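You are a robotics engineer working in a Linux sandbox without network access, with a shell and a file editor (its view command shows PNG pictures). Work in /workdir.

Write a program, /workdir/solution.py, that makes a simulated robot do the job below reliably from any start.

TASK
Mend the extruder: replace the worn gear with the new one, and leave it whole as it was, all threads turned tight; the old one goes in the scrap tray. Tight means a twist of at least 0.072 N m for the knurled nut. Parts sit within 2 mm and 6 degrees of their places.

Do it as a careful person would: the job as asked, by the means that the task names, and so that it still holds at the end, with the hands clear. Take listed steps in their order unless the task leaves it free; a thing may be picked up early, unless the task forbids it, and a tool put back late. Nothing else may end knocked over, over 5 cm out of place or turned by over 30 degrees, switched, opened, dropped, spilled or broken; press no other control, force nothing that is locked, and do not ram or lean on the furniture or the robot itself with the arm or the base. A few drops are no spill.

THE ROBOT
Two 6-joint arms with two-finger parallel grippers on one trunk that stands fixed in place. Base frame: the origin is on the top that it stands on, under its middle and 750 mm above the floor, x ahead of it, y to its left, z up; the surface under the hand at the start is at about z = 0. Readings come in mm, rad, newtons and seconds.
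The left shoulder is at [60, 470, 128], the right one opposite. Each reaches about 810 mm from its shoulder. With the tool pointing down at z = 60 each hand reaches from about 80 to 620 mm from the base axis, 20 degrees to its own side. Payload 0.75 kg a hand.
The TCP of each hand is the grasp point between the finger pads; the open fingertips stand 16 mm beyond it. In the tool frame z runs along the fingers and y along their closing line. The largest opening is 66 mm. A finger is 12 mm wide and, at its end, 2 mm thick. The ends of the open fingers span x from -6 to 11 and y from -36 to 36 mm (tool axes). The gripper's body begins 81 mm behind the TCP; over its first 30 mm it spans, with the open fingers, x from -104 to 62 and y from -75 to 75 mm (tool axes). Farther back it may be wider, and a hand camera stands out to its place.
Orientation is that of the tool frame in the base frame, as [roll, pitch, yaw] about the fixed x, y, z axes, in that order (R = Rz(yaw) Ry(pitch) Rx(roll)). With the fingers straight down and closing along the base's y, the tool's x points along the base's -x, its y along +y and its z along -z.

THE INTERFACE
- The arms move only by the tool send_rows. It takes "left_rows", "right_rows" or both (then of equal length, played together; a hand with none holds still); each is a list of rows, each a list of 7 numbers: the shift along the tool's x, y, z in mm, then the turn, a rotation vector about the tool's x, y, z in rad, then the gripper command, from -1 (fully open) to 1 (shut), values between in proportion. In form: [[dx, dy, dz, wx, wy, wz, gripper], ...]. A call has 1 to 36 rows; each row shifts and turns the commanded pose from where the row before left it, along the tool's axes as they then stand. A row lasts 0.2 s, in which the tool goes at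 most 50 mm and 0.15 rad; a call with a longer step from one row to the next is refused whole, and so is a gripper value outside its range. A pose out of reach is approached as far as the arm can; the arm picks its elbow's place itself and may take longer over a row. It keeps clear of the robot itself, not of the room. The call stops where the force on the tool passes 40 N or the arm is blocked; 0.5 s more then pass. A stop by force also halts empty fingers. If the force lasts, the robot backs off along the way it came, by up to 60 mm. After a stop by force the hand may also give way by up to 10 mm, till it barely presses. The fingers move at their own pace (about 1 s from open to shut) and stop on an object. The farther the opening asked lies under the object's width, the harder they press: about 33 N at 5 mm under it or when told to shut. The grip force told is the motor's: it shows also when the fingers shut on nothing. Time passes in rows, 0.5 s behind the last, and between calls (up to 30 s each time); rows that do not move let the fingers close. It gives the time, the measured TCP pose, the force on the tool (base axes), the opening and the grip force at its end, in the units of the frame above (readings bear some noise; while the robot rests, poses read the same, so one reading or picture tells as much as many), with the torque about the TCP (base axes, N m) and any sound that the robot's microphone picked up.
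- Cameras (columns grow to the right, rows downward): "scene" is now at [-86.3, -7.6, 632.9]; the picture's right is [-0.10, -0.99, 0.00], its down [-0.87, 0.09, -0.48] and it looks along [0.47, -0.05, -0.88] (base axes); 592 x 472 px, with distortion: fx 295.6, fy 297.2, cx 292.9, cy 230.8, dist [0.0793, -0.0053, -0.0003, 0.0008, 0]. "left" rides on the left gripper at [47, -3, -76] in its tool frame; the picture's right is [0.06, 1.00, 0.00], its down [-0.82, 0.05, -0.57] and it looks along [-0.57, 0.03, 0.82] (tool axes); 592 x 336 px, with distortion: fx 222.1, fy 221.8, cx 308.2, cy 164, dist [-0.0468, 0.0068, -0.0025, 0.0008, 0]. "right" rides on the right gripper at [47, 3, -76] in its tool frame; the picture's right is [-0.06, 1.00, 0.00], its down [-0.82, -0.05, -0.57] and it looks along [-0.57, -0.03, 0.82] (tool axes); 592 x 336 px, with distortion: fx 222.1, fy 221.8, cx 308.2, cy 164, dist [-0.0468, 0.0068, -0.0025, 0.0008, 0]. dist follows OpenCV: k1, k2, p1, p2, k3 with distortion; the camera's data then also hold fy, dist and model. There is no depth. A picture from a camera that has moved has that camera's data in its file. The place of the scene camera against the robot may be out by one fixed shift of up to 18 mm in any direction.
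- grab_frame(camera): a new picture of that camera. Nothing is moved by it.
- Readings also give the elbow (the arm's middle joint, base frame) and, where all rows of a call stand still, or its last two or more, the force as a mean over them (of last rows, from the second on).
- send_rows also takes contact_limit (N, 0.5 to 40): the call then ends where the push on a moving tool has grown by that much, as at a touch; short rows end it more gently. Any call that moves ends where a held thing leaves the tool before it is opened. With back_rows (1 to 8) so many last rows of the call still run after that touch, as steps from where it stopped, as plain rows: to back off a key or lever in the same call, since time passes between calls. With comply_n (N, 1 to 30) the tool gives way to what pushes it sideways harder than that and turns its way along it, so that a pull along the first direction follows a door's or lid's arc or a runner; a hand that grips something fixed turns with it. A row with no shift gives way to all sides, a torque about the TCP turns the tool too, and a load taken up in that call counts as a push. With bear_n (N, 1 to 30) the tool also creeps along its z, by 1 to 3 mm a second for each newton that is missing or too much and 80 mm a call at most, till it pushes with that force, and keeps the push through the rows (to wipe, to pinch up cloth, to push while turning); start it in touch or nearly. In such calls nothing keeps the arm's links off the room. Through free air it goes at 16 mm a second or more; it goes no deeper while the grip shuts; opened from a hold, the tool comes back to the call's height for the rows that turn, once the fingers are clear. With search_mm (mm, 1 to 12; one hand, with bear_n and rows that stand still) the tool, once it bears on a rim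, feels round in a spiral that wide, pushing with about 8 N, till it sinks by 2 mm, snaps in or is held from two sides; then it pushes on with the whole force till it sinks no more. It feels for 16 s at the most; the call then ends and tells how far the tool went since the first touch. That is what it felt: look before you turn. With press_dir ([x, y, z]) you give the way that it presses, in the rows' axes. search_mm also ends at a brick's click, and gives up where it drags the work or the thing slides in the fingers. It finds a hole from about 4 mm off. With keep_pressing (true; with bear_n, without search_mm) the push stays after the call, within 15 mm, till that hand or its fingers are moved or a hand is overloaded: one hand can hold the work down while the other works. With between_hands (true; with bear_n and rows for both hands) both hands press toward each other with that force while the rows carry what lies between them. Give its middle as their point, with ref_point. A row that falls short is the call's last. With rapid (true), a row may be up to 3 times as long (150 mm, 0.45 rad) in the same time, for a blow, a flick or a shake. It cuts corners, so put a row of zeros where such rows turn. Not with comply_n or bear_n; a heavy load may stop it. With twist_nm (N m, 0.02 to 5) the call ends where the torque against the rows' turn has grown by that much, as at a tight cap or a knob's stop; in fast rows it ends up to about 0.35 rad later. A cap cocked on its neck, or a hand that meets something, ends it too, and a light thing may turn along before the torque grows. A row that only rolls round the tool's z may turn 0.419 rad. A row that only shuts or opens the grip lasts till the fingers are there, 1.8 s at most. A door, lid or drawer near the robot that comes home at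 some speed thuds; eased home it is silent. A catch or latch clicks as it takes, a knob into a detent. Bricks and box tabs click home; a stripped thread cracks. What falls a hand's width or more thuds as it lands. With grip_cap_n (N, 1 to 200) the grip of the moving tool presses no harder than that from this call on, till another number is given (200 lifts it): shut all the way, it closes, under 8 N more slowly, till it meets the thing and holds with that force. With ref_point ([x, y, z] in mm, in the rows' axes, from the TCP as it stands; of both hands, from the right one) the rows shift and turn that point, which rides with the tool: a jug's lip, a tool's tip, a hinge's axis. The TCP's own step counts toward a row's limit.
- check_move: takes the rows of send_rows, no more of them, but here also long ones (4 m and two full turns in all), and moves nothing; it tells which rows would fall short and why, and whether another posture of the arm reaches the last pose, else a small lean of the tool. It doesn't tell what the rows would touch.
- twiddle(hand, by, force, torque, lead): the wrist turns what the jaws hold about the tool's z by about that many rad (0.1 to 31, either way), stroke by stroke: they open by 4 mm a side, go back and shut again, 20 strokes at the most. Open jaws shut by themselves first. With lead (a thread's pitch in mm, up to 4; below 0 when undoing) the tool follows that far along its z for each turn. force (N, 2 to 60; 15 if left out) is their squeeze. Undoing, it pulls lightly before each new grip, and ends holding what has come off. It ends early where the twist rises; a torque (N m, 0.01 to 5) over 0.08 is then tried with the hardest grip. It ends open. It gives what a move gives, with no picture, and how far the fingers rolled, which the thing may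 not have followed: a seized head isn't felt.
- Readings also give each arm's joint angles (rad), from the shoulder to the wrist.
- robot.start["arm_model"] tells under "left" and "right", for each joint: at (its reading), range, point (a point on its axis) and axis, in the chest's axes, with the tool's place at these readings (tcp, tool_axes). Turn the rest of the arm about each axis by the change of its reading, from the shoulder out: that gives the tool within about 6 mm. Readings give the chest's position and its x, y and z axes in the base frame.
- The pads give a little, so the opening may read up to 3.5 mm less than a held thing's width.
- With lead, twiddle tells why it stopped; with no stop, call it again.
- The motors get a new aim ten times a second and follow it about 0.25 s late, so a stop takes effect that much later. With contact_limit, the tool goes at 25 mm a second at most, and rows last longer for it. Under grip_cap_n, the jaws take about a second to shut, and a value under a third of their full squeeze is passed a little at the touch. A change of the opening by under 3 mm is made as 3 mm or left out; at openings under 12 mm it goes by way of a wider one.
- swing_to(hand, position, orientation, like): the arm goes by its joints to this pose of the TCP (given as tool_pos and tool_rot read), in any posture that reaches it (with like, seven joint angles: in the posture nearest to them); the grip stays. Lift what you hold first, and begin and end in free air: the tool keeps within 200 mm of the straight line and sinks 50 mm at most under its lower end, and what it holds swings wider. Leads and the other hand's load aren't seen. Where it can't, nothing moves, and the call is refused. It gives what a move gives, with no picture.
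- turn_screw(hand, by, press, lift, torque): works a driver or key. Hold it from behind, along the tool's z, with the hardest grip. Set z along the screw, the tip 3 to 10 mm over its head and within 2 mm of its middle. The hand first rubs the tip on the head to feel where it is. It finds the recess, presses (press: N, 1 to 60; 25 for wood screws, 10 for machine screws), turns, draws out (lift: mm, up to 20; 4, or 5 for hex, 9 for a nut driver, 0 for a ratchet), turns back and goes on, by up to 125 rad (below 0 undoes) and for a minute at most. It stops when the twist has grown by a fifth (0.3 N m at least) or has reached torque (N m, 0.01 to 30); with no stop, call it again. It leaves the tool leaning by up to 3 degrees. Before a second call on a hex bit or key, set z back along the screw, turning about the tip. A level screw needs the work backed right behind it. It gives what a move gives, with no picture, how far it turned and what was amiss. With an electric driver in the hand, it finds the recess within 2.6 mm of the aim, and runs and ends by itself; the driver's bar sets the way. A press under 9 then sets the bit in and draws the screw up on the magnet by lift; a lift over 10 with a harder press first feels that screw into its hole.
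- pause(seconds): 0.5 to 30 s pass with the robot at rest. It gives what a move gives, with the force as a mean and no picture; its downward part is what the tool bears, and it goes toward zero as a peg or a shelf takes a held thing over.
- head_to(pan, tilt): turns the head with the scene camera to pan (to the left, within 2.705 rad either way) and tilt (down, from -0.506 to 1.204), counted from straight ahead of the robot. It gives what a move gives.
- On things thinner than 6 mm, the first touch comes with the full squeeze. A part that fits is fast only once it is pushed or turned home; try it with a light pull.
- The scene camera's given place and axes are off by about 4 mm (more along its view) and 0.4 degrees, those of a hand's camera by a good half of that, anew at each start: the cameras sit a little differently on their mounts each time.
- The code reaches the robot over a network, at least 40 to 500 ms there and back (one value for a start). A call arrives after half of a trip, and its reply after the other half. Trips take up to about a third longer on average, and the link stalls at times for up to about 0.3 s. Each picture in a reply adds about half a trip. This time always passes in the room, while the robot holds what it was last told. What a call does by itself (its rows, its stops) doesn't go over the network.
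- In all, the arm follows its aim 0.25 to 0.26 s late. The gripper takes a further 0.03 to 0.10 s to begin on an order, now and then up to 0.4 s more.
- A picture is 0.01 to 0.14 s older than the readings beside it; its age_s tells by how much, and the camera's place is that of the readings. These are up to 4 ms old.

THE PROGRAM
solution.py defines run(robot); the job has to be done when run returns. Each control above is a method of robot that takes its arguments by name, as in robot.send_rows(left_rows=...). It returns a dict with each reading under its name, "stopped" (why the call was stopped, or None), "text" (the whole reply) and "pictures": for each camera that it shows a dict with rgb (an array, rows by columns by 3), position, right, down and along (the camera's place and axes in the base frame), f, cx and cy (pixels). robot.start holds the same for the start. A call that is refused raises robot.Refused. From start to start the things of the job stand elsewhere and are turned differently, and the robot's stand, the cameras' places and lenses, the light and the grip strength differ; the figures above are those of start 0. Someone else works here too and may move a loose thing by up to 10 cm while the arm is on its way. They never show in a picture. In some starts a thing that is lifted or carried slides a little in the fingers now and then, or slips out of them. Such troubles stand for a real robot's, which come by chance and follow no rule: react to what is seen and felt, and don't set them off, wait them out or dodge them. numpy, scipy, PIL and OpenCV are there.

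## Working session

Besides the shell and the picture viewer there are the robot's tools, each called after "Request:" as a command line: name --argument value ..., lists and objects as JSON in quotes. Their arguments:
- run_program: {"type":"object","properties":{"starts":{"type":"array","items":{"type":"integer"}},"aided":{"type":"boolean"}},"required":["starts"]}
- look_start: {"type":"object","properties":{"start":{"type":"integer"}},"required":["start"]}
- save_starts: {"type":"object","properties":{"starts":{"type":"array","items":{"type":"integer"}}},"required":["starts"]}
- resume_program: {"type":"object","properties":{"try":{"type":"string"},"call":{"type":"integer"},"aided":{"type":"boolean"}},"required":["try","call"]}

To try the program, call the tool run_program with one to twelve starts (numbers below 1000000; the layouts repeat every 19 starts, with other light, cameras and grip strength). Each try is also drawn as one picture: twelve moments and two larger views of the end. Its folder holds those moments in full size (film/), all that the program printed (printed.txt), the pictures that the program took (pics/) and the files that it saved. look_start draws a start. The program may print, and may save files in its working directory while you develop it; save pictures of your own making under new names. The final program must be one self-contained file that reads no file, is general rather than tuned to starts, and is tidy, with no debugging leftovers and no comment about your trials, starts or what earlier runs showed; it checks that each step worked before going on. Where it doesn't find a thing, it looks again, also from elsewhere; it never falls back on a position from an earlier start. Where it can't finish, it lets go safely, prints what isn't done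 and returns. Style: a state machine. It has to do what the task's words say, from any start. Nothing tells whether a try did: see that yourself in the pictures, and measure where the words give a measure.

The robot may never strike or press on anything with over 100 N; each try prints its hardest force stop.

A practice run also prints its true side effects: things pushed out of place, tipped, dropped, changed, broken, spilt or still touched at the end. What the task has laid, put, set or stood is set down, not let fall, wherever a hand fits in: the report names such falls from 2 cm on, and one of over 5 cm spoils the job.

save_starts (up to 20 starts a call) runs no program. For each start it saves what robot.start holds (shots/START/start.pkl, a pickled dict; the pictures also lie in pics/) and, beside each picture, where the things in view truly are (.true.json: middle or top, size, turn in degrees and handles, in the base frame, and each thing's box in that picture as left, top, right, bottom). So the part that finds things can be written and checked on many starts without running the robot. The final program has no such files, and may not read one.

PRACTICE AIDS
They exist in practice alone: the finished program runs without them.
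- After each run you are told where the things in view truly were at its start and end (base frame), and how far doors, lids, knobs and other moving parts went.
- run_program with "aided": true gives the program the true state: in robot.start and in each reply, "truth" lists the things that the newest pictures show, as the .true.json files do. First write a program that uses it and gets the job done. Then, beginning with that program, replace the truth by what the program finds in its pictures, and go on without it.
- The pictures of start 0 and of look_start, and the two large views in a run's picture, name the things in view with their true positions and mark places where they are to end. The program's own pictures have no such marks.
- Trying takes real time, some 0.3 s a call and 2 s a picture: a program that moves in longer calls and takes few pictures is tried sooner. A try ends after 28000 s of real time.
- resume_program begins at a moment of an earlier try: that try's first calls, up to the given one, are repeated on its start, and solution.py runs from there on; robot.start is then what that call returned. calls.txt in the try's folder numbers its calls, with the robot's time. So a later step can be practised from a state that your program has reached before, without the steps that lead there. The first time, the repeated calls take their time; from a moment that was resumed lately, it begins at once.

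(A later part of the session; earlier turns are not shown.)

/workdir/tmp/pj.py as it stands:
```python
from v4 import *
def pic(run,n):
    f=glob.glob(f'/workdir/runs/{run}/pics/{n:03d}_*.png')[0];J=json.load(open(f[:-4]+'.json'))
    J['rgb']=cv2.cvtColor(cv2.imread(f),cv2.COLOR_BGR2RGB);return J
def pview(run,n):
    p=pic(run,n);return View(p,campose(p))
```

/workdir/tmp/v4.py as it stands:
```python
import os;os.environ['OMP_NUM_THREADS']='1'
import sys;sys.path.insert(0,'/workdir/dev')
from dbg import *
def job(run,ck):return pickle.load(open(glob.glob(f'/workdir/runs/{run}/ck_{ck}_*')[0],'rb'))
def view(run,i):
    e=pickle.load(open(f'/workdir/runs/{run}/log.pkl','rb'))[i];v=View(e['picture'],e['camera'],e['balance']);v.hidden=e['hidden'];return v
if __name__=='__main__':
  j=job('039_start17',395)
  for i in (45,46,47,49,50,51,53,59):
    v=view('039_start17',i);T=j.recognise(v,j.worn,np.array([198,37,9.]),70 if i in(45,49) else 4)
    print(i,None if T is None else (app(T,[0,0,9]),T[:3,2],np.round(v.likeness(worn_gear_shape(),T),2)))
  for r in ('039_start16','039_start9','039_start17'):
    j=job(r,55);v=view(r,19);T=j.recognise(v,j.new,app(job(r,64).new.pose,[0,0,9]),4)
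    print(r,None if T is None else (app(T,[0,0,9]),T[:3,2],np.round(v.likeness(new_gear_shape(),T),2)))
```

Request:
run_program --starts '[112,113,114,115,116,117,118,119,120,121,122,123]'

```text
start 112: the program ran to its end; ended at 1551 s after 915 calls; force stops 0; side effects: none; picture: runs/047_start112/film.png
truly, at the start (base frame, mm): extruder middle [129.0, -244.0, 46.0], turned -142.0 degrees; extruder cover middle [129.0, -244.0, 77.0], turned -142.0 degrees; new gear middle [210.0, -11.0, 13.0], turned -88.0 degrees; knurled nut middle [132.0, -222.0, 89.0], turned -142.0 degrees; knurled nut middle [126.0, -266.0, 89.0], turned -142.0 degrees; scrap top [226.0, 137.0, 4.0], turned -107.0 degrees; leaflet middle [376.0, -265.0, 169.0], turned -90.0 degrees; cell charger test button middle [330.0, 390.0, 25.0], slid to -0.0 (shut 0.0, open 3.0); cell charger middle [400.0, 390.0, 17.0], turned -90.0 degrees; soldering iron middle [325.0, -490.0, 39.0], turned -90.0 degrees; soldering iron cord middle [306.0, -428.0, 6.0]; reflow hot plate start button middle [252.0, 525.0, 28.0], slid to -0.0 (shut 0.0, open 3.0); iron rest middle [300.0, -490.0, 24.0], turned -90.0 degrees; rough bracket middle [220.0, 470.0, 21.0], turned -90.0 degrees; bench power supply volts dial middle [399.0, 222.0, 75.0], turned to 0.0 degrees (shut 0.0, open 180.0); bench power supply power switch middle [403.0, 240.0, 28.0], turned to -7.0 degrees (shut -7.0, open 7.0)
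truly, at the end (base frame, mm): extruder middle [127.0, -244.0, 46.0], turned -152.0 degrees; extruder cover middle [127.0, -244.0, 77.0], turned -152.0 degrees; knurled nut middle [133.0, -223.0, 89.0], turned -158.0 degrees; knurled nut middle [120.0, -265.0, 89.0], turned 147.0 degrees; worn gear middle [226.0, 134.0, 13.0], turned 86.0 degrees; scrap top [226.0, 136.0, 4.0], turned -107.0 degrees; leaflet middle [376.0, -265.0, 169.0], turned -90.0 degrees; pasted board middle [225.0, 350.0, 6.0], turned -86.0 degrees; battery cell middle [220.0, 275.0, 9.0], turned 0.0 degrees; battery cell middle [210.0, 240.0, 9.0], turned 0.0 degrees; cell charger test button middle [330.0, 390.0, 25.0], slid to -0.0 (shut 0.0, open 3.0); soldering iron cord middle [306.0, -428.0, 6.0]; soldering iron middle [325.0, -490.0, 39.0], turned -90.0 degrees; rough bracket middle [220.0, 470.0, 21.0], turned -90.0 degrees; test fan middle [319.0, 190.0, 42.0], turned to 0.0 degrees (shut 0.0, open 360.0); iron rest middle [300.0, -490.0, 24.0], turned -90.0 degrees
truly, parts that move: cell charger test button slides from 0 (shut) to 3 (open) mm: -0 at the start, -0 to -0 on the way, -0 at the end; reflow hot plate start button slides from 0 (shut) to 3 (open) mm: -0 at the start, -0 to -0 on the way, -0 at the end; bench power supply volts dial turns from 0 (shut) to 180 (open) degrees: 0 at the start, 0 to 0 on the way, 0 at the end; bench power supply power switch turns from -7 (shut) to 7 (open) degrees: -7 at the start, -7 to -7 on the way, -7 at the end; test fan turns from 0 (shut) to 360 (open) degrees: 0 at the start, 0 to 0 on the way, 0 at the end; bench power supply output button slides from 0 (shut) to 3 (open) mm: -0 at the start, -0 to -0 on the way, -0 at the end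; insert press knob slides from 0 (shut) to 75 (open) mm: -0 at the start, -0 to -0 on the way, -0 at the end; heat insert press power switch turns from -7 (shut) to 7 (open) degrees: -7 at the start, -7 to -7 on the way, -7 at the end

start 113: the program ran to its end; ended at 1232 s after 828 calls; force stops 0; side effects: none; picture: runs/047_start113/film.png
truly, at the start (base frame, mm): extruder middle [130.0, -176.0, 46.0], turned -102.0 degrees; extruder cover middle [130.0, -176.0, 77.0], turned -102.0 degrees; new gear middle [203.0, 55.0, 13.0], turned -94.0 degrees; knurled nut middle [118.0, -158.0, 89.0], turned -102.0 degrees; knurled nut middle [142.0, -195.0, 89.0], turned -102.0 degrees; scrap top [198.0, 183.0, 4.0], turned -72.0 degrees; cell charger test button middle [330.0, 440.0, 25.0], slid to -0.0 (shut 0.0, open 3.0); cell charger middle [400.0, 440.0, 17.0], turned -90.0 degrees; bench power supply volts dial middle [399.0, 272.0, 75.0], turned to 0.0 degrees (shut 0.0, open 180.0); reflow hot plate start button middle [252.0, 575.0, 28.0], slid to -0.0 (shut 0.0, open 3.0); bench power supply power switch middle [403.0, 290.0, 28.0], turned to -7.0 degrees (shut -7.0, open 7.0); rough bracket middle [220.0, 520.0, 21.0], turned -90.0 degrees; pasted board middle [225.0, 400.0, 6.0], turned -86.0 degrees; leaflet middle [376.0, -215.0, 169.0], turned -90.0 degrees; soldering station power switch middle [457.0, -422.0, 68.0], turned to -7.0 degrees (shut -7.0, open 7.0); test fan middle [319.0, 240.0, 42.0], turned to 0.0 degrees (shut 0.0, open 360.0)
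truly, at the end (base frame, mm): extruder middle [131.0, -181.0, 46.0], turned -106.0 degrees; extruder cover middle [132.0, -181.0, 77.0], turned -106.0 degrees; knurled nut middle [121.0, -162.0, 89.0], turned 42.0 degrees; knurled nut middle [142.0, -200.0, 89.0], turned -35.0 degrees; worn gear middle [197.0, 181.0, 13.0], turned -128.0 degrees; scrap top [199.0, 182.0, 4.0], turned -72.0 degrees; battery cell middle [220.0, 325.0, 9.0], turned 0.0 degrees; battery cell middle [210.0, 290.0, 9.0], turned 0.0 degrees; soldering iron middle [325.0, -440.0, 39.0], turned -90.0 degrees; pasted board middle [225.0, 400.0, 6.0], turned -86.0 degrees; leaflet middle [376.0, -215.0, 169.0], turned -90.0 degrees; test fan middle [319.0, 240.0, 42.0], turned to 0.0 degrees (shut 0.0, open 360.0); soldering iron cord middle [306.0, -378.0, 6.0]; iron rest middle [300.0, -440.0, 24.0], turned -90.0 degrees; scrap tray middle [199.0, 182.0, 10.0], turned -72.0 degrees; bench power supply volts dial middle [399.0, 272.0, 75.0], turned to 0.0 degrees (shut 0.0, open 180.0)
truly, parts that move: cell charger test button slides from 0 (shut) to 3 (open) mm: -0 at the start, -0 to -0 on the way, -0 at the end; bench power supply volts dial turns from 0 (shut) to 180 (open) degrees: 0 at the start, 0 to 0 on the way, 0 at the end; reflow hot plate start button slides from 0 (shut) to 3 (open) mm: -0 at the start, -0 to -0 on the way, -0 at the end; bench power supply power switch turns from -7 (shut) to 7 (open) degrees: -7 at the start, -7 to -7 on the way, -7 at the end; soldering station power switch turns from -7 (shut) to 7 (open) degrees: -7 at the start, -7 to -7 on the way, -7 at the end; test fan turns from 0 (shut) to 360 (open) degrees: 0 at the start, 0 to 0 on the way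, 0 at the end; bench power supply output button slides from 0 (shut) to 3 (open) mm: -0 at the start, -0 to -0 on the way, -0 at the end; insert press knob slides from 0 (shut) to 75 (open) mm: -0 at the start, -0 to -0 on the way, -0 at the end

start 114: the program ran to its end; ended at 1278 s after 904 calls; force stops 0; side effects: none; picture: runs/047_start114/film.png
truly, at the start (base frame, mm): extruder middle [163.0, -225.0, 46.0], turned -91.0 degrees; extruder cover middle [163.0, -225.0, 77.0], turned -91.0 degrees; new gear middle [226.0, 12.0, 13.0], turned -88.0 degrees; knurled nut middle [148.0, -209.0, 89.0], turned -91.0 degrees; knurled nut middle [178.0, -240.0, 89.0], turned -91.0 degrees; scrap top [205.0, 134.0, 4.0], turned -99.0 degrees; leaflet middle [376.0, -265.0, 169.0], turned -90.0 degrees; soldering iron middle [325.0, -490.0, 39.0], turned -90.0 degrees; cell charger test button middle [330.0, 390.0, 25.0], slid to -0.0 (shut 0.0, open 3.0); cell charger middle [400.0, 390.0, 17.0], turned -90.0 degrees; soldering iron cord middle [306.0, -428.0, 6.0]; iron rest middle [300.0, -490.0, 24.0], turned -90.0 degrees; reflow hot plate start button middle [252.0, 525.0, 28.0], slid to -0.0 (shut 0.0, open 3.0); rough bracket middle [220.0, 470.0, 21.0], turned -90.0 degrees; bench power supply volts dial middle [399.0, 222.0, 75.0], turned to 0.0 degrees (shut 0.0, open 180.0); bench power supply power switch middle [403.0, 240.0, 28.0], turned to -7.0 degrees (shut -7.0, open 7.0)
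truly, at the end (base frame, mm): extruder middle [164.0, -227.0, 46.0], turned -92.0 degrees; extruder cover middle [164.0, -227.0, 77.0], turned -92.0 degrees; knurled nut middle [149.0, -211.0, 89.0], turned -82.0 degrees; knurled nut middle [179.0, -243.0, 89.0], turned 178.0 degrees; worn gear middle [205.0, 133.0, 13.0], turned 124.0 degrees; scrap top [205.0, 134.0, 4.0], turned -99.0 degrees; pasted board middle [225.0, 350.0, 6.0], turned -86.0 degrees; battery cell middle [220.0, 275.0, 9.0], turned 0.0 degrees; leaflet middle [376.0, -265.0, 169.0], turned -90.0 degrees; battery cell middle [210.0, 240.0, 9.0], turned 0.0 degrees; cell charger test button middle [330.0, 390.0, 25.0], slid to -0.0 (shut 0.0, open 3.0); rough bracket middle [220.0, 470.0, 21.0], turned -90.0 degrees; soldering iron cord middle [306.0, -428.0, 6.0]; soldering iron middle [325.0, -490.0, 39.0], turned -90.0 degrees; test fan middle [319.0, 190.0, 42.0], turned to 0.0 degrees (shut 0.0, open 360.0); reflow hot plate start button middle [252.0, 525.0, 28.0], slid to -0.0 (shut 0.0, open 3.0)
truly, parts that move: cell charger test button slides from 0 (shut) to 3 (open) mm: -0 at the start, -0 to -0 on the way, -0 at the end; reflow hot plate start button slides from 0 (shut) to 3 (open) mm: -0 at the start, -0 to -0 on the way, -0 at the end; bench power supply volts dial turns from 0 (shut) to 180 (open) degrees: 0 at the start, 0 to 0 on the way, 0 at the end; bench power supply power switch turns from -7 (shut) to 7 (open) degrees: -7 at the start, -7 to -7 on the way, -7 at the end; test fan turns from 0 (shut) to 360 (open) degrees: 0 at the start, 0 to 0 on the way, 0 at the end; bench power supply output button slides from 0 (shut) to 3 (open) mm: -0 at the start, -0 to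 -0 on the way, -0 at the end; insert press knob slides from 0 (shut) to 75 (open) mm: -0 at the start, -0 to -0 on the way, -0 at the end; heat insert press power switch turns from -7 (shut) to 7 (open) degrees: -7 at the start, -7 to -7 on the way, -7 at the end

start 115: the program ran to its end; ended at 1399 s after 857 calls; force stops 0; side effects: none; picture: runs/047_start115/film.png
truly, at the start (base frame, mm): extruder middle [201.0, -206.0, 46.0], turned -53.0 degrees; extruder cover middle [201.0, -206.0, 77.0], turned -53.0 degrees; new gear middle [211.0, 49.0, 13.0], turned -80.0 degrees; knurled nut middle [180.0, -204.0, 89.0], turned -53.0 degrees; knurled nut middle [223.0, -209.0, 89.0], turned -53.0 degrees; scrap top [214.0, 175.0, 4.0], turned -76.0 degrees; leaflet middle [376.0, -215.0, 169.0], turned -90.0 degrees; soldering iron middle [325.0, -440.0, 39.0], turned -90.0 degrees; cell charger test button middle [330.0, 440.0, 25.0], slid to -0.0 (shut 0.0, open 3.0); cell charger middle [400.0, 440.0, 17.0], turned -90.0 degrees; soldering iron cord middle [306.0, -378.0, 6.0]; iron rest middle [300.0, -440.0, 24.0], turned -90.0 degrees; bench power supply volts dial middle [399.0, 272.0, 75.0], turned to 0.0 degrees (shut 0.0, open 180.0); reflow hot plate start button middle [252.0, 575.0, 28.0], slid to -0.0 (shut 0.0, open 3.0); bench power supply power switch middle [403.0, 290.0, 28.0], turned to -7.0 degrees (shut -7.0, open 7.0); rough bracket middle [220.0, 520.0, 21.0], turned -90.0 degrees
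truly, at the end (base frame, mm): extruder middle [199.0, -205.0, 46.0], turned -49.0 degrees; extruder cover middle [199.0, -205.0, 77.0], turned -48.0 degrees; knurled nut middle [178.0, -203.0, 89.0], turned 30.0 degrees; knurled nut middle [221.0, -206.0, 89.0], turned -23.0 degrees; worn gear middle [214.0, 175.0, 13.0], turned 179.0 degrees; scrap top [214.0, 174.0, 4.0], turned -76.0 degrees; battery cell middle [220.0, 325.0, 9.0], turned 0.0 degrees; battery cell middle [210.0, 290.0, 9.0], turned 0.0 degrees; pasted board middle [225.0, 400.0, 6.0], turned -86.0 degrees; soldering iron middle [325.0, -440.0, 39.0], turned -90.0 degrees; leaflet middle [376.0, -215.0, 169.0], turned -90.0 degrees; soldering iron cord middle [306.0, -378.0, 6.0]; test fan middle [319.0, 240.0, 42.0], turned to 0.0 degrees (shut 0.0, open 360.0); iron rest middle [300.0, -440.0, 24.0], turned -90.0 degrees; cell charger test button middle [330.0, 440.0, 25.0], slid to -0.0 (shut 0.0, open 3.0); scrap tray middle [214.0, 174.0, 10.0], turned -76.0 degrees
truly, parts that move: cell charger test button slides from 0 (shut) to 3 (open) mm: -0 at the start, -0 to -0 on the way, -0 at the end; bench power supply volts dial turns from 0 (shut) to 180 (open) degrees: 0 at the start, 0 to 0 on the way, 0 at the end; reflow hot plate start button slides from 0 (shut) to 3 (open) mm: -0 at the start, -0 to -0 on the way, -0 at the end; bench power supply power switch turns from -7 (shut) to 7 (open) degrees: -7 at the start, -7 to -7 on the way, -7 at the end; test fan turns from 0 (shut) to 360 (open) degrees: 0 at the start, 0 to 0 on the way, 0 at the end; bench power supply output button slides from 0 (shut) to 3 (open) mm: -0 at the start, -0 to -0 on the way, -0 at the end; insert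 press knob slides from 0 (shut) to 75 (open) mm: -0 at the start, -0 to -0 on the way, -0 at the end

start 116: the program ran to its end; ended at 1239 s after 825 calls; force stops 0; side effects: none; picture: runs/047_start116/film.png
truly, at the start (base frame, mm): extruder middle [178.0, -190.0, 46.0], turned -140.0 degrees; extruder cover middle [178.0, -190.0, 77.0], turned -140.0 degrees; new gear middle [188.0, 47.0, 13.0], turned -83.0 degrees; knurled nut middle [180.0, -168.0, 89.0], turned -140.0 degrees; knurled nut middle [177.0, -211.0, 89.0], turned -140.0 degrees; scrap top [207.0, 167.0, 4.0], turned -89.0 degrees; cell charger test button middle [330.0, 440.0, 25.0], slid to -0.0 (shut 0.0, open 3.0); cell charger middle [400.0, 440.0, 17.0], turned -90.0 degrees; bench power supply volts dial middle [399.0, 272.0, 75.0], turned to 0.0 degrees (shut 0.0, open 180.0); reflow hot plate start button middle [252.0, 575.0, 28.0], slid to -0.0 (shut 0.0, open 3.0); bench power supply power switch middle [403.0, 290.0, 28.0], turned to -7.0 degrees (shut -7.0, open 7.0); rough bracket middle [220.0, 520.0, 21.0], turned -90.0 degrees; pasted board middle [225.0, 400.0, 6.0], turned -86.0 degrees; soldering iron middle [325.0, -440.0, 39.0], turned -90.0 degrees; test fan middle [319.0, 240.0, 42.0], turned to 0.0 degrees (shut 0.0, open 360.0); soldering station power switch middle [457.0, -422.0, 68.0], turned to -7.0 degrees (shut -7.0, open 7.0)
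truly, at the end (base frame, mm): extruder middle [177.0, -192.0, 46.0], turned -140.0 degrees; extruder cover middle [177.0, -192.0, 77.0], turned -140.0 degrees; knurled nut middle [179.0, -170.0, 89.0], turned -155.0 degrees; knurled nut middle [176.0, -214.0, 89.0], turned 178.0 degrees; worn gear middle [209.0, 169.0, 13.0], turned -166.0 degrees; scrap top [207.0, 167.0, 4.0], turned -89.0 degrees; battery cell middle [220.0, 325.0, 9.0], turned 0.0 degrees; battery cell middle [210.0, 290.0, 9.0], turned 0.0 degrees; soldering iron middle [325.0, -440.0, 39.0], turned -90.0 degrees; pasted board middle [225.0, 400.0, 6.0], turned -86.0 degrees; soldering iron cord middle [306.0, -378.0, 6.0]; test fan middle [319.0, 240.0, 42.0], turned to 0.0 degrees (shut 0.0, open 360.0); leaflet middle [376.0, -215.0, 169.0], turned -90.0 degrees; iron rest middle [300.0, -440.0, 24.0], turned -90.0 degrees; cell charger test button middle [330.0, 440.0, 25.0], slid to -0.0 (shut 0.0, open 3.0); scrap tray middle [207.0, 167.0, 10.0], turned -89.0 degrees
truly, parts that move: cell charger test button slides from 0 (shut) to 3 (open) mm: -0 at the start, -0 to -0 on the way, -0 at the end; bench power supply volts dial turns from 0 (shut) to 180 (open) degrees: 0 at the start, 0 to 0 on the way, 0 at the end; reflow hot plate start button slides from 0 (shut) to 3 (open) mm: -0 at the start, -0 to -0 on the way, -0 at the end; bench power supply power switch turns from -7 (shut) to 7 (open) degrees: -7 at the start, -7 to -7 on the way, -7 at the end; test fan turns from 0 (shut) to 360 (open) degrees: 0 at the start, 0 to 0 on the way, 0 at the end; soldering station power switch turns from -7 (shut) to 7 (open) degrees: -7 at the start, -7 to -7 on the way, -7 at the end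; bench power supply output button slides from 0 (shut) to 3 (open) mm: -0 at the start, -0 to -0 on the way, -0 at the end; insert press knob slides from 0 (shut) to 75 (open) mm: -0 at the start, -0 to -0 on the way, -0 at the end

start 117: the program ran to its end; ended at 1417 s after 1060 calls; force stops 0; side effects: none; picture: runs/047_start117/film.png
truly, at the start (base frame, mm): extruder middle [251.0, -205.0, 46.0], turned -88.0 degrees; extruder cover middle [251.0, -205.0, 77.0], turned -88.0 degrees; new gear middle [210.0, 122.0, 13.0], turned -82.0 degrees; knurled nut middle [235.0, -190.0, 89.0], turned -88.0 degrees; knurled nut middle [267.0, -220.0, 89.0], turned -88.0 degrees; scrap top [206.0, 264.0, 4.0], turned -73.0 degrees; bench power supply volts dial middle [399.0, 372.0, 75.0], turned to 0.0 degrees (shut 0.0, open 180.0); soldering station power switch middle [457.0, -322.0, 68.0], turned to -7.0 degrees (shut -7.0, open 7.0); soldering iron middle [325.0, -340.0, 39.0], turned -90.0 degrees; bench power supply power switch middle [403.0, 390.0, 28.0], turned to -7.0 degrees (shut -7.0, open 7.0); bench power supply output button middle [405.0, 298.0, 85.0], slid to -0.0 (shut 0.0, open 3.0); leaflet middle [376.0, -115.0, 169.0], turned -90.0 degrees; cell charger test button middle [330.0, 540.0, 25.0], slid to -0.0 (shut 0.0, open 3.0); cell charger middle [400.0, 540.0, 17.0], turned -90.0 degrees; iron rest middle [300.0, -340.0, 24.0], turned -90.0 degrees; test fan middle [319.0, 340.0, 42.0], turned to 0.0 degrees (shut 0.0, open 360.0)
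truly, at the end (base frame, mm): extruder middle [251.0, -209.0, 46.0], turned -88.0 degrees; extruder cover middle [251.0, -209.0, 77.0], turned -88.0 degrees; knurled nut middle [235.0, -194.0, 89.0], turned -160.0 degrees; knurled nut middle [267.0, -224.0, 89.0], turned 154.0 degrees; worn gear middle [206.0, 263.0, 13.0], turned -140.0 degrees; scrap top [206.0, 264.0, 4.0], turned -73.0 degrees; soldering iron middle [325.0, -340.0, 39.0], turned -90.0 degrees; battery cell middle [210.0, 390.0, 9.0], turned 0.0 degrees; test fan middle [319.0, 340.0, 42.0], turned to 0.0 degrees (shut 0.0, open 360.0); scrap tray middle [206.0, 264.0, 10.0], turned -73.0 degrees; iron rest middle [300.0, -340.0, 24.0], turned -90.0 degrees; battery cell middle [220.0, 425.0, 9.0], turned 0.0 degrees; soldering iron cord middle [306.0, -278.0, 6.0]; bench power supply output button middle [405.0, 298.0, 85.0], slid to -0.0 (shut 0.0, open 3.0); bench power supply volts dial middle [399.0, 372.0, 75.0], turned to 0.0 degrees (shut 0.0, open 180.0); pasted board middle [225.0, 500.0, 6.0], turned -86.0 degrees
truly, parts that move: bench power supply volts dial turns from 0 (shut) to 180 (open) degrees: 0 at the start, 0 to 0 on the way, 0 at the end; soldering station power switch turns from -7 (shut) to 7 (open) degrees: -7 at the start, -7 to -7 on the way, -7 at the end; bench power supply power switch turns from -7 (shut) to 7 (open) degrees: -7 at the start, -7 to -7 on the way, -7 at the end; bench power supply output button slides from 0 (shut) to 3 (open) mm: -0 at the start, -0 to -0 on the way, -0 at the end; cell charger test button slides from 0 (shut) to 3 (open) mm: -0 at the start, -0 to -0 on the way, -0 at the end; test fan turns from 0 (shut) to 360 (open) degrees: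 0 at the start, 0 to 0 on the way, 0 at the end; insert press knob slides from 0 (shut) to 75 (open) mm: -0 at the start, -0 to -0 on the way, -0 at the end
Trouble in scrap_gear: the worn gear is not where it was

start 118: the program ran to its end; ended at 1352 s after 884 calls; force stops 0; side effects: none; picture: runs/047_start118/film.png
truly, at the start (base frame, mm): extruder middle [48.0, -234.0, 46.0], turned -87.0 degrees; extruder cover middle [48.0, -234.0, 77.0], turned -87.0 degrees; new gear middle [201.0, 40.0, 13.0], turned -103.0 degrees; knurled nut middle [32.0, -219.0, 89.0], turned -87.0 degrees; knurled nut middle [65.0, -248.0, 89.0], turned -87.0 degrees; scrap top [233.0, 211.0, 4.0], turned -88.0 degrees; insert press knob middle [416.0, 30.0, 230.0], slid to -0.0 (shut 0.0, open 75.0); soldering station power switch middle [457.0, -422.0, 68.0], turned to -7.0 degrees (shut -7.0, open 7.0); leaflet middle [376.0, -215.0, 169.0], turned -90.0 degrees; spares tray middle [189.0, -13.0, 5.0], turned -103.0 degrees; soldering iron middle [325.0, -440.0, 39.0], turned -90.0 degrees; bench power supply output button middle [405.0, 198.0, 85.0], slid to -0.0 (shut 0.0, open 3.0); iron rest middle [300.0, -440.0, 24.0], turned -90.0 degrees; soldering iron cord middle [306.0, -378.0, 6.0]; tip cleaner middle [440.0, -550.0, 20.0], turned -90.0 degrees; test fan middle [319.0, 240.0, 42.0], turned to 0.0 degrees (shut 0.0, open 360.0)
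truly, at the end (base frame, mm): extruder middle [53.0, -237.0, 46.0], turned -89.0 degrees; extruder cover middle [53.0, -237.0, 77.0], turned -89.0 degrees; knurled nut middle [37.0, -222.0, 89.0], turned -2.0 degrees; knurled nut middle [68.0, -252.0, 89.0], turned -107.0 degrees; worn gear middle [215.0, 228.0, 13.0], turned 94.0 degrees; scrap top [234.0, 210.0, 4.0], turned -88.0 degrees; battery cell middle [220.0, 325.0, 9.0], turned 0.0 degrees; battery cell middle [210.0, 290.0, 9.0], turned 0.0 degrees; pasted board middle [225.0, 400.0, 6.0], turned -86.0 degrees; soldering iron middle [325.0, -440.0, 39.0], turned -90.0 degrees; leaflet middle [376.0, -215.0, 169.0], turned -90.0 degrees; soldering iron cord middle [306.0, -378.0, 6.0]; test fan middle [319.0, 240.0, 42.0], turned to 0.0 degrees (shut 0.0, open 360.0); scrap tray middle [234.0, 210.0, 10.0], turned -88.0 degrees; iron rest middle [300.0, -440.0, 24.0], turned -90.0 degrees; cell charger test button middle [330.0, 440.0, 25.0], slid to -0.0 (shut 0.0, open 3.0)
truly, parts that move: insert press knob slides from 0 (shut) to 75 (open) mm: -0 at the start, -0 to -0 on the way, -0 at the end; soldering station power switch turns from -7 (shut) to 7 (open) degrees: -7 at the start, -7 to -7 on the way, -7 at the end; bench power supply output button slides from 0 (shut) to 3 (open) mm: -0 at the start, -0 to -0 on the way, -0 at the end; test fan turns from 0 (shut) to 360 (open) degrees: 0 at the start, 0 to 0 on the way, 0 at the end; cell charger test button slides from 0 (shut) to 3 (open) mm: -0 at the start, -0 to -0 on the way, -0 at the end; bench power supply volts dial turns from 0 (shut) to 180 (open) degrees: 0 at the start, 0 to 0 on the way, 0 at the end; bench power supply power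 switch turns from -7 (shut) to 7 (open) degrees: -7 at the start, -7 to -7 on the way, -7 at the end

start 119: the program ran to its end; ended at 1657 s after 942 calls; force stops 0; side effects: none; picture: runs/047_start119/film.png
truly, at the start (base frame, mm): extruder middle [210.0, -201.0, 46.0], turned -134.0 degrees; extruder cover middle [210.0, -201.0, 77.0], turned -134.0 degrees; new gear middle [227.0, 23.0, 13.0], turned -97.0 degrees; knurled nut middle [210.0, -179.0, 89.0], turned -134.0 degrees; knurled nut middle [211.0, -223.0, 89.0], turned -134.0 degrees; scrap top [232.0, 138.0, 4.0], turned -90.0 degrees; insert press knob middle [416.0, 30.0, 230.0], slid to -0.0 (shut 0.0, open 75.0); spares tray middle [221.0, -31.0, 5.0], turned -97.0 degrees; leaflet middle [376.0, -215.0, 169.0], turned -90.0 degrees; scrap tray middle [232.0, 138.0, 10.0], turned -90.0 degrees; bench power supply output button middle [405.0, 198.0, 85.0], slid to -0.0 (shut 0.0, open 3.0); test fan middle [319.0, 240.0, 42.0], turned to 0.0 degrees (shut 0.0, open 360.0); soldering iron middle [325.0, -440.0, 39.0], turned -90.0 degrees; bench power supply volts dial middle [399.0, 272.0, 75.0], turned to 0.0 degrees (shut 0.0, open 180.0); iron rest middle [300.0, -440.0, 24.0], turned -90.0 degrees; soldering iron cord middle [306.0, -378.0, 6.0]
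truly, at the end (base frame, mm): extruder middle [209.0, -207.0, 46.0], turned -133.0 degrees; extruder cover middle [209.0, -207.0, 77.0], turned -134.0 degrees; knurled nut middle [209.0, -185.0, 89.0], turned -55.0 degrees; knurled nut middle [210.0, -229.0, 89.0], turned -95.0 degrees; worn gear middle [217.0, 154.0, 13.0], turned 82.0 degrees; scrap top [232.0, 138.0, 4.0], turned -90.0 degrees; battery cell middle [220.0, 325.0, 9.0], turned 0.0 degrees; battery cell middle [210.0, 290.0, 9.0], turned 0.0 degrees; pasted board middle [225.0, 400.0, 6.0], turned -86.0 degrees; soldering iron middle [325.0, -440.0, 39.0], turned -90.0 degrees; leaflet middle [376.0, -215.0, 169.0], turned -90.0 degrees; test fan middle [319.0, 240.0, 42.0], turned to 0.0 degrees (shut 0.0, open 360.0); soldering iron cord middle [306.0, -378.0, 6.0]; iron rest middle [300.0, -440.0, 24.0], turned -90.0 degrees; cell charger test button middle [330.0, 440.0, 25.0], slid to -0.0 (shut 0.0, open 3.0); bench power supply volts dial middle [399.0, 272.0, 75.0], turned to 0.0 degrees (shut 0.0, open 180.0)
truly, parts that move: insert press knob slides from 0 (shut) to 75 (open) mm: -0 at the start, -0 to -0 on the way, -0 at the end; bench power supply output button slides from 0 (shut) to 3 (open) mm: -0 at the start, -0 to -0 on the way, -0 at the end; test fan turns from 0 (shut) to 360 (open) degrees: 0 at the start, 0 to 0 on the way, 0 at the end; bench power supply volts dial turns from 0 (shut) to 180 (open) degrees: 0 at the start, 0 to 0 on the way, 0 at the end; cell charger test button slides from 0 (shut) to 3 (open) mm: -0 at the start, -0 to -0 on the way, -0 at the end; bench power supply power switch turns from -7 (shut) to 7 (open) degrees: -7 at the start, -7 to -7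 on the way, -7 at the end; heat insert press power switch turns from -7 (shut) to 7 (open) degrees: -7 at the start, -7 to -7 on the way, -7 at the end

start 120: the program ran to its end; ended at 1329 s after 918 calls; force stops 0; side effects: none; picture: runs/047_start120/film.png
truly, at the start (base frame, mm): extruder middle [95.0, -159.0, 46.0], turned -140.0 degrees; extruder cover middle [95.0, -159.0, 77.0], turned -140.0 degrees; new gear middle [234.0, 55.0, 13.0], turned -95.0 degrees; knurled nut middle [97.0, -137.0, 89.0], turned -140.0 degrees; knurled nut middle [93.0, -181.0, 89.0], turned -140.0 degrees; scrap top [181.0, 197.0, 4.0], turned -109.0 degrees; soldering station power switch middle [457.0, -422.0, 68.0], turned to -7.0 degrees (shut -7.0, open 7.0); cell charger test button middle [330.0, 440.0, 25.0], slid to -0.0 (shut 0.0, open 3.0); soldering iron middle [325.0, -440.0, 39.0], turned -90.0 degrees; cell charger middle [400.0, 440.0, 17.0], turned -90.0 degrees; bench power supply volts dial middle [399.0, 272.0, 75.0], turned to 0.0 degrees (shut 0.0, open 180.0); leaflet middle [376.0, -215.0, 169.0], turned -90.0 degrees; tip cleaner middle [440.0, -550.0, 20.0], turned -90.0 degrees; iron rest middle [300.0, -440.0, 24.0], turned -90.0 degrees; soldering iron cord middle [306.0, -378.0, 6.0]; reflow hot plate start button middle [252.0, 575.0, 28.0], slid to -0.0 (shut 0.0, open 3.0)
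truly, at the end (base frame, mm): extruder middle [90.0, -165.0, 46.0], turned -142.0 degrees; extruder cover middle [90.0, -165.0, 78.0], turned -141.0 degrees; knurled nut middle [93.0, -143.0, 89.0], turned 155.0 degrees; knurled nut middle [87.0, -187.0, 89.0], turned -6.0 degrees; worn gear middle [182.0, 196.0, 13.0], turned 8.0 degrees; scrap top [181.0, 197.0, 4.0], turned -109.0 degrees; battery cell middle [220.0, 325.0, 9.0], turned 0.0 degrees; battery cell middle [210.0, 290.0, 9.0], turned 0.0 degrees; pasted board middle [225.0, 400.0, 6.0], turned -86.0 degrees; soldering iron middle [325.0, -440.0, 39.0], turned -90.0 degrees; leaflet middle [376.0, -215.0, 169.0], turned -90.0 degrees; soldering iron cord middle [306.0, -378.0, 6.0]; test fan middle [319.0, 240.0, 42.0], turned to 0.0 degrees (shut 0.0, open 360.0); scrap tray middle [181.0, 197.0, 10.0], turned -109.0 degrees; iron rest middle [300.0, -440.0, 24.0], turned -90.0 degrees; cell charger test button middle [330.0, 440.0, 25.0], slid to -0.0 (shut 0.0, open 3.0)
truly, parts that move: soldering station power switch turns from -7 (shut) to 7 (open) degrees: -7 at the start, -7 to -7 on the way, -7 at the end; cell charger test button slides from 0 (shut) to 3 (open) mm: -0 at the start, -0 to -0 on the way, -0 at the end; bench power supply volts dial turns from 0 (shut) to 180 (open) degrees: 0 at the start, 0 to 0 on the way, 0 at the end; reflow hot plate start button slides from 0 (shut) to 3 (open) mm: -0 at the start, -0 to -0 on the way, -0 at the end; bench power supply power switch turns from -7 (shut) to 7 (open) degrees: -7 at the start, -7 to -7 on the way, -7 at the end; test fan turns from 0 (shut) to 360 (open) degrees: 0 at the start, 0 to 0 on the way, 0 at the end; bench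 power supply output button slides from 0 (shut) to 3 (open) mm: -0 at the start, -0 to -0 on the way, -0 at the end; insert press knob slides from 0 (shut) to 75 (open) mm: -0 at the start, -0 to -0 on the way, -0 at the end
Trouble in fit_nut: the knurled nut is not where it was
Trouble in fit_nut: the knurled nut is not upright in the fingers

start 121: the program ran to its end; ended at 1323 s after 855 calls; force stops 0; side effects: none; picture: runs/047_start121/film.png
truly, at the start (base frame, mm): extruder middle [146.0, -182.0, 46.0], turned -36.0 degrees; extruder cover middle [146.0, -182.0, 77.0], turned -36.0 degrees; new gear middle [210.0, 41.0, 13.0], turned -102.0 degrees; knurled nut middle [124.0, -185.0, 89.0], turned -36.0 degrees; knurled nut middle [168.0, -178.0, 89.0], turned -36.0 degrees; scrap top [223.0, 176.0, 4.0], turned -85.0 degrees; cell charger test button middle [330.0, 440.0, 25.0], slid to -0.0 (shut 0.0, open 3.0); cell charger middle [400.0, 440.0, 17.0], turned -90.0 degrees; bench power supply volts dial middle [399.0, 272.0, 75.0], turned to 0.0 degrees (shut 0.0, open 180.0); bench power supply power switch middle [403.0, 290.0, 28.0], turned to -7.0 degrees (shut -7.0, open 7.0); rough bracket middle [220.0, 520.0, 21.0], turned -90.0 degrees; pasted board middle [225.0, 400.0, 6.0], turned -86.0 degrees; soldering station power switch middle [457.0, -422.0, 68.0], turned to -7.0 degrees (shut -7.0, open 7.0); soldering iron middle [325.0, -440.0, 39.0], turned -90.0 degrees; test fan middle [319.0, 240.0, 42.0], turned to 0.0 degrees (shut 0.0, open 360.0); bench power supply output button middle [405.0, 198.0, 85.0], slid to -0.0 (shut 0.0, open 3.0)
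truly, at the end (base frame, mm): extruder middle [147.0, -183.0, 46.0], turned -26.0 degrees; extruder cover middle [147.0, -183.0, 77.0], turned -26.0 degrees; knurled nut middle [127.0, -190.0, 89.0], turned -102.0 degrees; knurled nut middle [168.0, -176.0, 89.0], turned -132.0 degrees; worn gear middle [223.0, 176.0, 13.0], turned -134.0 degrees; scrap top [224.0, 176.0, 4.0], turned -85.0 degrees; battery cell middle [220.0, 325.0, 9.0], turned 0.0 degrees; battery cell middle [210.0, 290.0, 9.0], turned 0.0 degrees; pasted board middle [225.0, 400.0, 6.0], turned -86.0 degrees; soldering iron middle [325.0, -440.0, 39.0], turned -90.0 degrees; test fan middle [319.0, 240.0, 42.0], turned to 0.0 degrees (shut 0.0, open 360.0); leaflet middle [376.0, -215.0, 169.0], turned -90.0 degrees; soldering iron cord middle [306.0, -378.0, 6.0]; iron rest middle [300.0, -440.0, 24.0], turned -90.0 degrees; bench power supply volts dial middle [399.0, 272.0, 75.0], turned to 0.0 degrees (shut 0.0, open 180.0); scrap tray middle [224.0, 176.0, 10.0], turned -85.0 degrees
truly, parts that move: cell charger test button slides from 0 (shut) to 3 (open) mm: -0 at the start, -0 to -0 on the way, -0 at the end; bench power supply volts dial turns from 0 (shut) to 180 (open) degrees: 0 at the start, 0 to 0 on the way, 0 at the end; bench power supply power switch turns from -7 (shut) to 7 (open) degrees: -7 at the start, -7 to -7 on the way, -7 at the end; soldering station power switch turns from -7 (shut) to 7 (open) degrees: -7 at the start, -7 to -7 on the way, -7 at the end; test fan turns from 0 (shut) to 360 (open) degrees: 0 at the start, 0 to 0 on the way, 0 at the end; bench power supply output button slides from 0 (shut) to 3 (open) mm: -0 at the start, -0 to -0 on the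 way, -0 at the end; insert press knob slides from 0 (shut) to 75 (open) mm: -0 at the start, -0 to -0 on the way, -0 at the end; heat insert press power switch turns from -7 (shut) to 7 (open) degrees: -7 at the start, -7 to -7 on the way, -7 at the end

start 122: the program ran to its end; ended at 1315 s after 949 calls; force stops 0; side effects: none; picture: runs/047_start122/film.png
truly, at the start (base frame, mm): extruder middle [197.0, -157.0, 46.0], turned -124.0 degrees; extruder cover middle [197.0, -157.0, 77.0], turned -124.0 degrees; new gear middle [228.0, 132.0, 13.0], turned -85.0 degrees; knurled nut middle [193.0, -135.0, 89.0], turned -124.0 degrees; knurled nut middle [201.0, -178.0, 89.0], turned -124.0 degrees; scrap top [199.0, 257.0, 4.0], turned -59.0 degrees; leaflet middle [376.0, -115.0, 169.0], turned -90.0 degrees; insert press knob middle [416.0, 130.0, 230.0], slid to -0.0 (shut 0.0, open 75.0); spares tray middle [233.0, 77.0, 5.0], turned -85.0 degrees; soldering iron middle [325.0, -340.0, 39.0], turned -90.0 degrees; soldering iron cord middle [306.0, -278.0, 6.0]; iron rest middle [300.0, -340.0, 24.0], turned -90.0 degrees; bench power supply output button middle [405.0, 298.0, 85.0], slid to -0.0 (shut 0.0, open 3.0); scrap tray middle [199.0, 257.0, 10.0], turned -59.0 degrees; tip cleaner middle [440.0, -450.0, 20.0], turned -90.0 degrees; test fan middle [319.0, 340.0, 42.0], turned to 0.0 degrees (shut 0.0, open 360.0)
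truly, at the end (base frame, mm): extruder middle [196.0, -159.0, 46.0], turned -126.0 degrees; extruder cover middle [196.0, -159.0, 77.0], turned -126.0 degrees; knurled nut middle [192.0, -137.0, 89.0], turned -109.0 degrees; knurled nut middle [199.0, -181.0, 89.0], turned -107.0 degrees; worn gear middle [198.0, 257.0, 13.0], turned 0.0 degrees; scrap top [199.0, 257.0, 4.0], turned -59.0 degrees; soldering iron middle [325.0, -340.0, 39.0], turned -90.0 degrees; battery cell middle [210.0, 390.0, 9.0], turned 0.0 degrees; test fan middle [319.0, 340.0, 42.0], turned to 0.0 degrees (shut 0.0, open 360.0); battery cell middle [220.0, 425.0, 9.0], turned 0.0 degrees; scrap tray middle [199.0, 257.0, 10.0], turned -59.0 degrees; iron rest middle [300.0, -340.0, 24.0], turned -90.0 degrees; soldering iron cord middle [306.0, -278.0, 6.0]; bench power supply volts dial middle [399.0, 372.0, 75.0], turned to 0.0 degrees (shut 0.0, open 180.0); bench power supply output button middle [405.0, 298.0, 85.0], slid to -0.0 (shut 0.0, open 3.0); pasted board middle [225.0, 500.0, 6.0], turned -86.0 degrees
truly, parts that move: insert press knob slides from 0 (shut) to 75 (open) mm: -0 at the start, -0 to -0 on the way, -0 at the end; bench power supply output button slides from 0 (shut) to 3 (open) mm: -0 at the start, -0 to -0 on the way, -0 at the end; test fan turns from 0 (shut) to 360 (open) degrees: 0 at the start, 0 to 0 on the way, 0 at the end; bench power supply volts dial turns from 0 (shut) to 180 (open) degrees: 0 at the start, 0 to 0 on the way, 0 at the end; bench power supply power switch turns from -7 (shut) to 7 (open) degrees: -7 at the start, -7 to -7 on the way, -7 at the end; fume extractor power switch turns from -7 (shut) to 7 (open) degrees: -7 at the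 start, -7 to -7 on the way, -7 at the end
Trouble in take_off_gear: the worn gear has slipped out

start 123: the program ran to its end; ended at 1832 s after 1149 calls; force stops 0; side effects: none; picture: runs/047_start123/film.png
truly, at the start (base frame, mm): extruder middle [83.0, -139.0, 46.0], turned -95.0 degrees; extruder cover middle [83.0, -139.0, 77.0], turned -95.0 degrees; new gear middle [202.0, 48.0, 13.0], turned -92.0 degrees; knurled nut middle [69.0, -123.0, 89.0], turned -95.0 degrees; knurled nut middle [97.0, -156.0, 89.0], turned -95.0 degrees; scrap top [221.0, 174.0, 4.0], turned -69.0 degrees; leaflet middle [376.0, -215.0, 169.0], turned -90.0 degrees; soldering iron middle [325.0, -440.0, 39.0], turned -90.0 degrees; cell charger test button middle [330.0, 440.0, 25.0], slid to -0.0 (shut 0.0, open 3.0); cell charger middle [400.0, 440.0, 17.0], turned -90.0 degrees; iron rest middle [300.0, -440.0, 24.0], turned -90.0 degrees; soldering iron cord middle [306.0, -378.0, 6.0]; bench power supply volts dial middle [399.0, 272.0, 75.0], turned to 0.0 degrees (shut 0.0, open 180.0); reflow hot plate start button middle [252.0, 575.0, 28.0], slid to -0.0 (shut 0.0, open 3.0); bench power supply power switch middle [403.0, 290.0, 28.0], turned to -7.0 degrees (shut -7.0, open 7.0); rough bracket middle [220.0, 520.0, 21.0], turned -90.0 degrees
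truly, at the end (base frame, mm): extruder middle [73.0, -118.0, 46.0], turned -85.0 degrees; extruder cover middle [73.0, -118.0, 77.0], turned -85.0 degrees; new gear middle [73.0, -118.0, 63.0], turned -32.0 degrees; knurled nut middle [57.0, -104.0, 89.0], turned -68.0 degrees; knurled nut middle [90.0, -132.0, 89.0], turned -21.0 degrees; worn gear middle [221.0, 174.0, 13.0], turned 5.0 degrees; scrap top [221.0, 174.0, 4.0], turned -69.0 degrees; battery cell middle [220.0, 325.0, 9.0], turned 0.0 degrees; battery cell middle [210.0, 290.0, 9.0], turned 0.0 degrees; pasted board middle [225.0, 400.0, 6.0], turned -86.0 degrees; soldering iron middle [325.0, -440.0, 39.0], turned -90.0 degrees; leaflet middle [376.0, -215.0, 169.0], turned -90.0 degrees; soldering iron cord middle [306.0, -378.0, 6.0]; test fan middle [319.0, 240.0, 42.0], turned to 0.0 degrees (shut 0.0, open 360.0); iron rest middle [300.0, -440.0, 24.0], turned -90.0 degrees; cell charger test button middle [330.0, 440.0, 25.0], slid to -0.0 (shut 0.0, open 3.0)
truly, parts that move: cell charger test button slides from 0 (shut) to 3 (open) mm: -0 at the start, -0 to -0 on the way, -0 at the end; bench power supply volts dial turns from 0 (shut) to 180 (open) degrees: 0 at the start, 0 to 0 on the way, 0 at the end; reflow hot plate start button slides from 0 (shut) to 3 (open) mm: -0 at the start, -0 to -0 on the way, -0 at the end; bench power supply power switch turns from -7 (shut) to 7 (open) degrees: -7 at the start, -7 to -7 on the way, -7 at the end; test fan turns from 0 (shut) to 360 (open) degrees: 0 at the start, 0 to 0 on the way, 0 at the end; bench power supply output button slides from 0 (shut) to 3 (open) mm: -0 at the start, -0 to -0 on the way, -0 at the end; insert press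 knob slides from 0 (shut) to 75 (open) mm: -0 at the start, -0 to -0 on the way, -0 at the end
Trouble in screw_down: the right hand does not get to its place
```

```bash
cd /workdir/tmp; python3 proof.py 047; ls ../runs/047_start123; cat pv.py; for s in 117 120 122 123; do echo == $s; cat ../runs/047_start$s/printed.txt; done; head -5 ../runs/047_start123/calls.txt; grep -l -i "thud\|crack" ../runs/047_*/calls.txt
```

```text
calls.txt
film
film.png
pics
printed.txt
solution.py
# contact sheet of a run's own pictures: RUN cols scale names...
import sys,cv2,numpy as np,glob
run=sys.argv[1];n=int(sys.argv[2]);k=float(sys.argv[3]);ims=[]
for a in sys.argv[4:]:
    f=glob.glob(f'/workdir/runs/{run}/pics/{int(a):03d}_*.png')[0];im=cv2.imread(f)[:336]
    im=cv2.resize(im,None,fx=k,fy=k,interpolation=cv2.INTER_AREA if k<1 else cv2.INTER_CUBIC);cv2.putText(im,f.split('/')[-1][:-4],(4,14),0,.5,(0,255,255),1,cv2.LINE_AA);ims.append(im)
while len(ims)%n:ims.append(ims[0]*0)
cv2.imwrite('a.png',np.vstack([np.hstack(ims[i:i+n]) for i in range(0,len(ims),n)]))
== 117
Trouble in scrap_gear: the worn gear is not where it was
== 120
Trouble in fit_nut: the knurled nut is not where it was
Trouble in fit_nut: the knurled nut is not upright in the fingers
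== 122
Trouble in take_off_gear: the worn gear has slipped out
== 123
Trouble in screw_down: the right hand does not get to its place
1 1.3 s send_rows
2 4.0 s send_rows
3 6.2 s send_rows
4 11.3 s send_rows
5 11.6 s grab_frame
```

View /workdir/tmp/a.png

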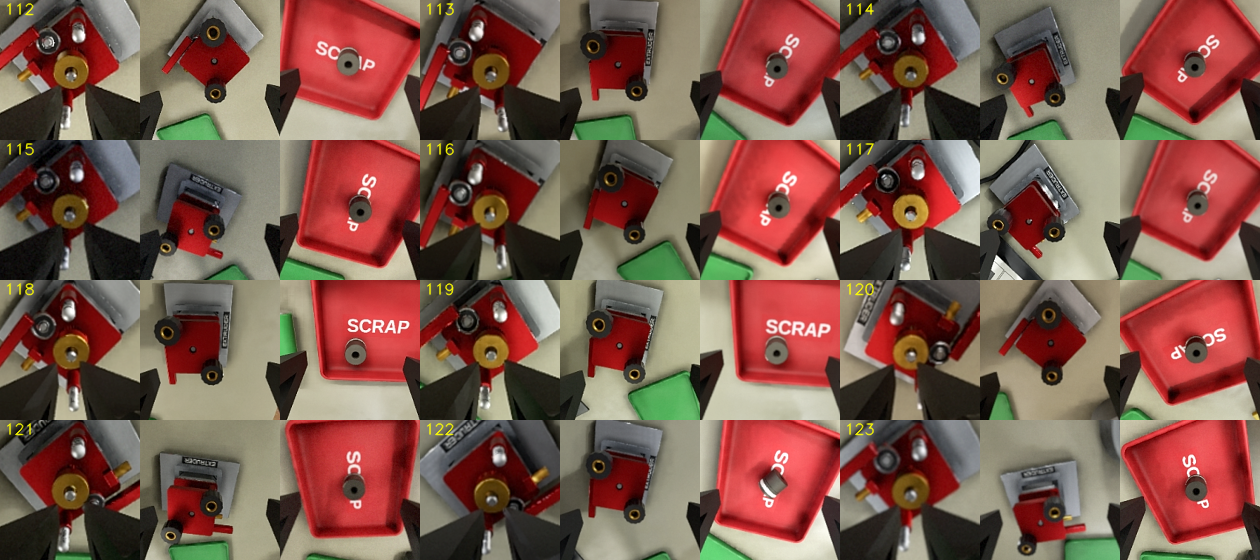

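```bash
cd /workdir/tmp; cat pj.py | head -40; ls ../runs/047_start123/pics | grep png | tr '\n' ' ' | cut -c1-3000; echo; awk '$4=="pause"||$4=="grab_frame"{print}' ../runs/047_start123/calls.txt | wc -l
```

```text
from v4 import *
def pic(run,n):
    f=glob.glob(f'/workdir/runs/{run}/pics/{n:03d}_*.png')[0];J=json.load(open(f[:-4]+'.json'))
    J['rgb']=cv2.cvtColor(cv2.imread(f),cv2.COLOR_BGR2RGB);return J
def pview(run,n):
    p=pic(run,n);return View(p,campose(p))
000_left.png 000_right.png 000_scene.png 007_scene.png 008_scene.png 011_right.png 015_right.png 019_right.png 022_right.png 026_right.png 030_right.png 033_right.png 037_right.png 040_scene.png 044_left.png 047_left.png 051_left.png 055_left.png 058_left.png 062_left.png 066_left.png 069_left.png 074_scene.png 078_right.png 083_left.png 086_scene.png 091_right.png 1009_right.png 1019_right.png 1029_right.png 1038_right.png 1048_right.png 104_right.png 1058_right.png 1068_right.png 1080_right.png 1089_right.png 1099_right.png 1109_right.png 1121_right.png 1133_right.png 1145_right.png 1155_right.png 1165_right.png 1175_right.png 117_right.png 1186_right.png 1203_right.png 1206_right.png 1210_left.png 1214_left.png 129_right.png 140_right.png 153_right.png 164_right.png 180_right.png 197_right.png 213_scene.png 217_right.png 229_right.png 240_right.png 251_right.png 261_right.png 272_right.png 284_right.png 296_right.png 306_right.png 317_right.png 326_right.png 340_right.png 351_right.png 364_right.png 376_right.png 388_right.png 399_right.png 412_right.png 428_right.png 443_right.png 459_scene.png 463_right.png 483_right.png 498_right.png 500_scene.png 505_left.png 535_right.png 570_right.png 586_left.png 601_left.png 605_left.png 622_right.png 643_right.png 647_right.png 659_right.png 672_right.png 705_right.png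 729_right.png 752_right.png 757_right.png 793_right.png 810_right.png 815_right.png 844_right.png 854_right.png 864_right.png 877_right.png 887_right.png 898_right.png 909_right.png 922_right.png 925_right.png 930_right.png 934_right.png 947_right.png 958_right.png 973_right.png 985_right.png 988_right.png 

227
```

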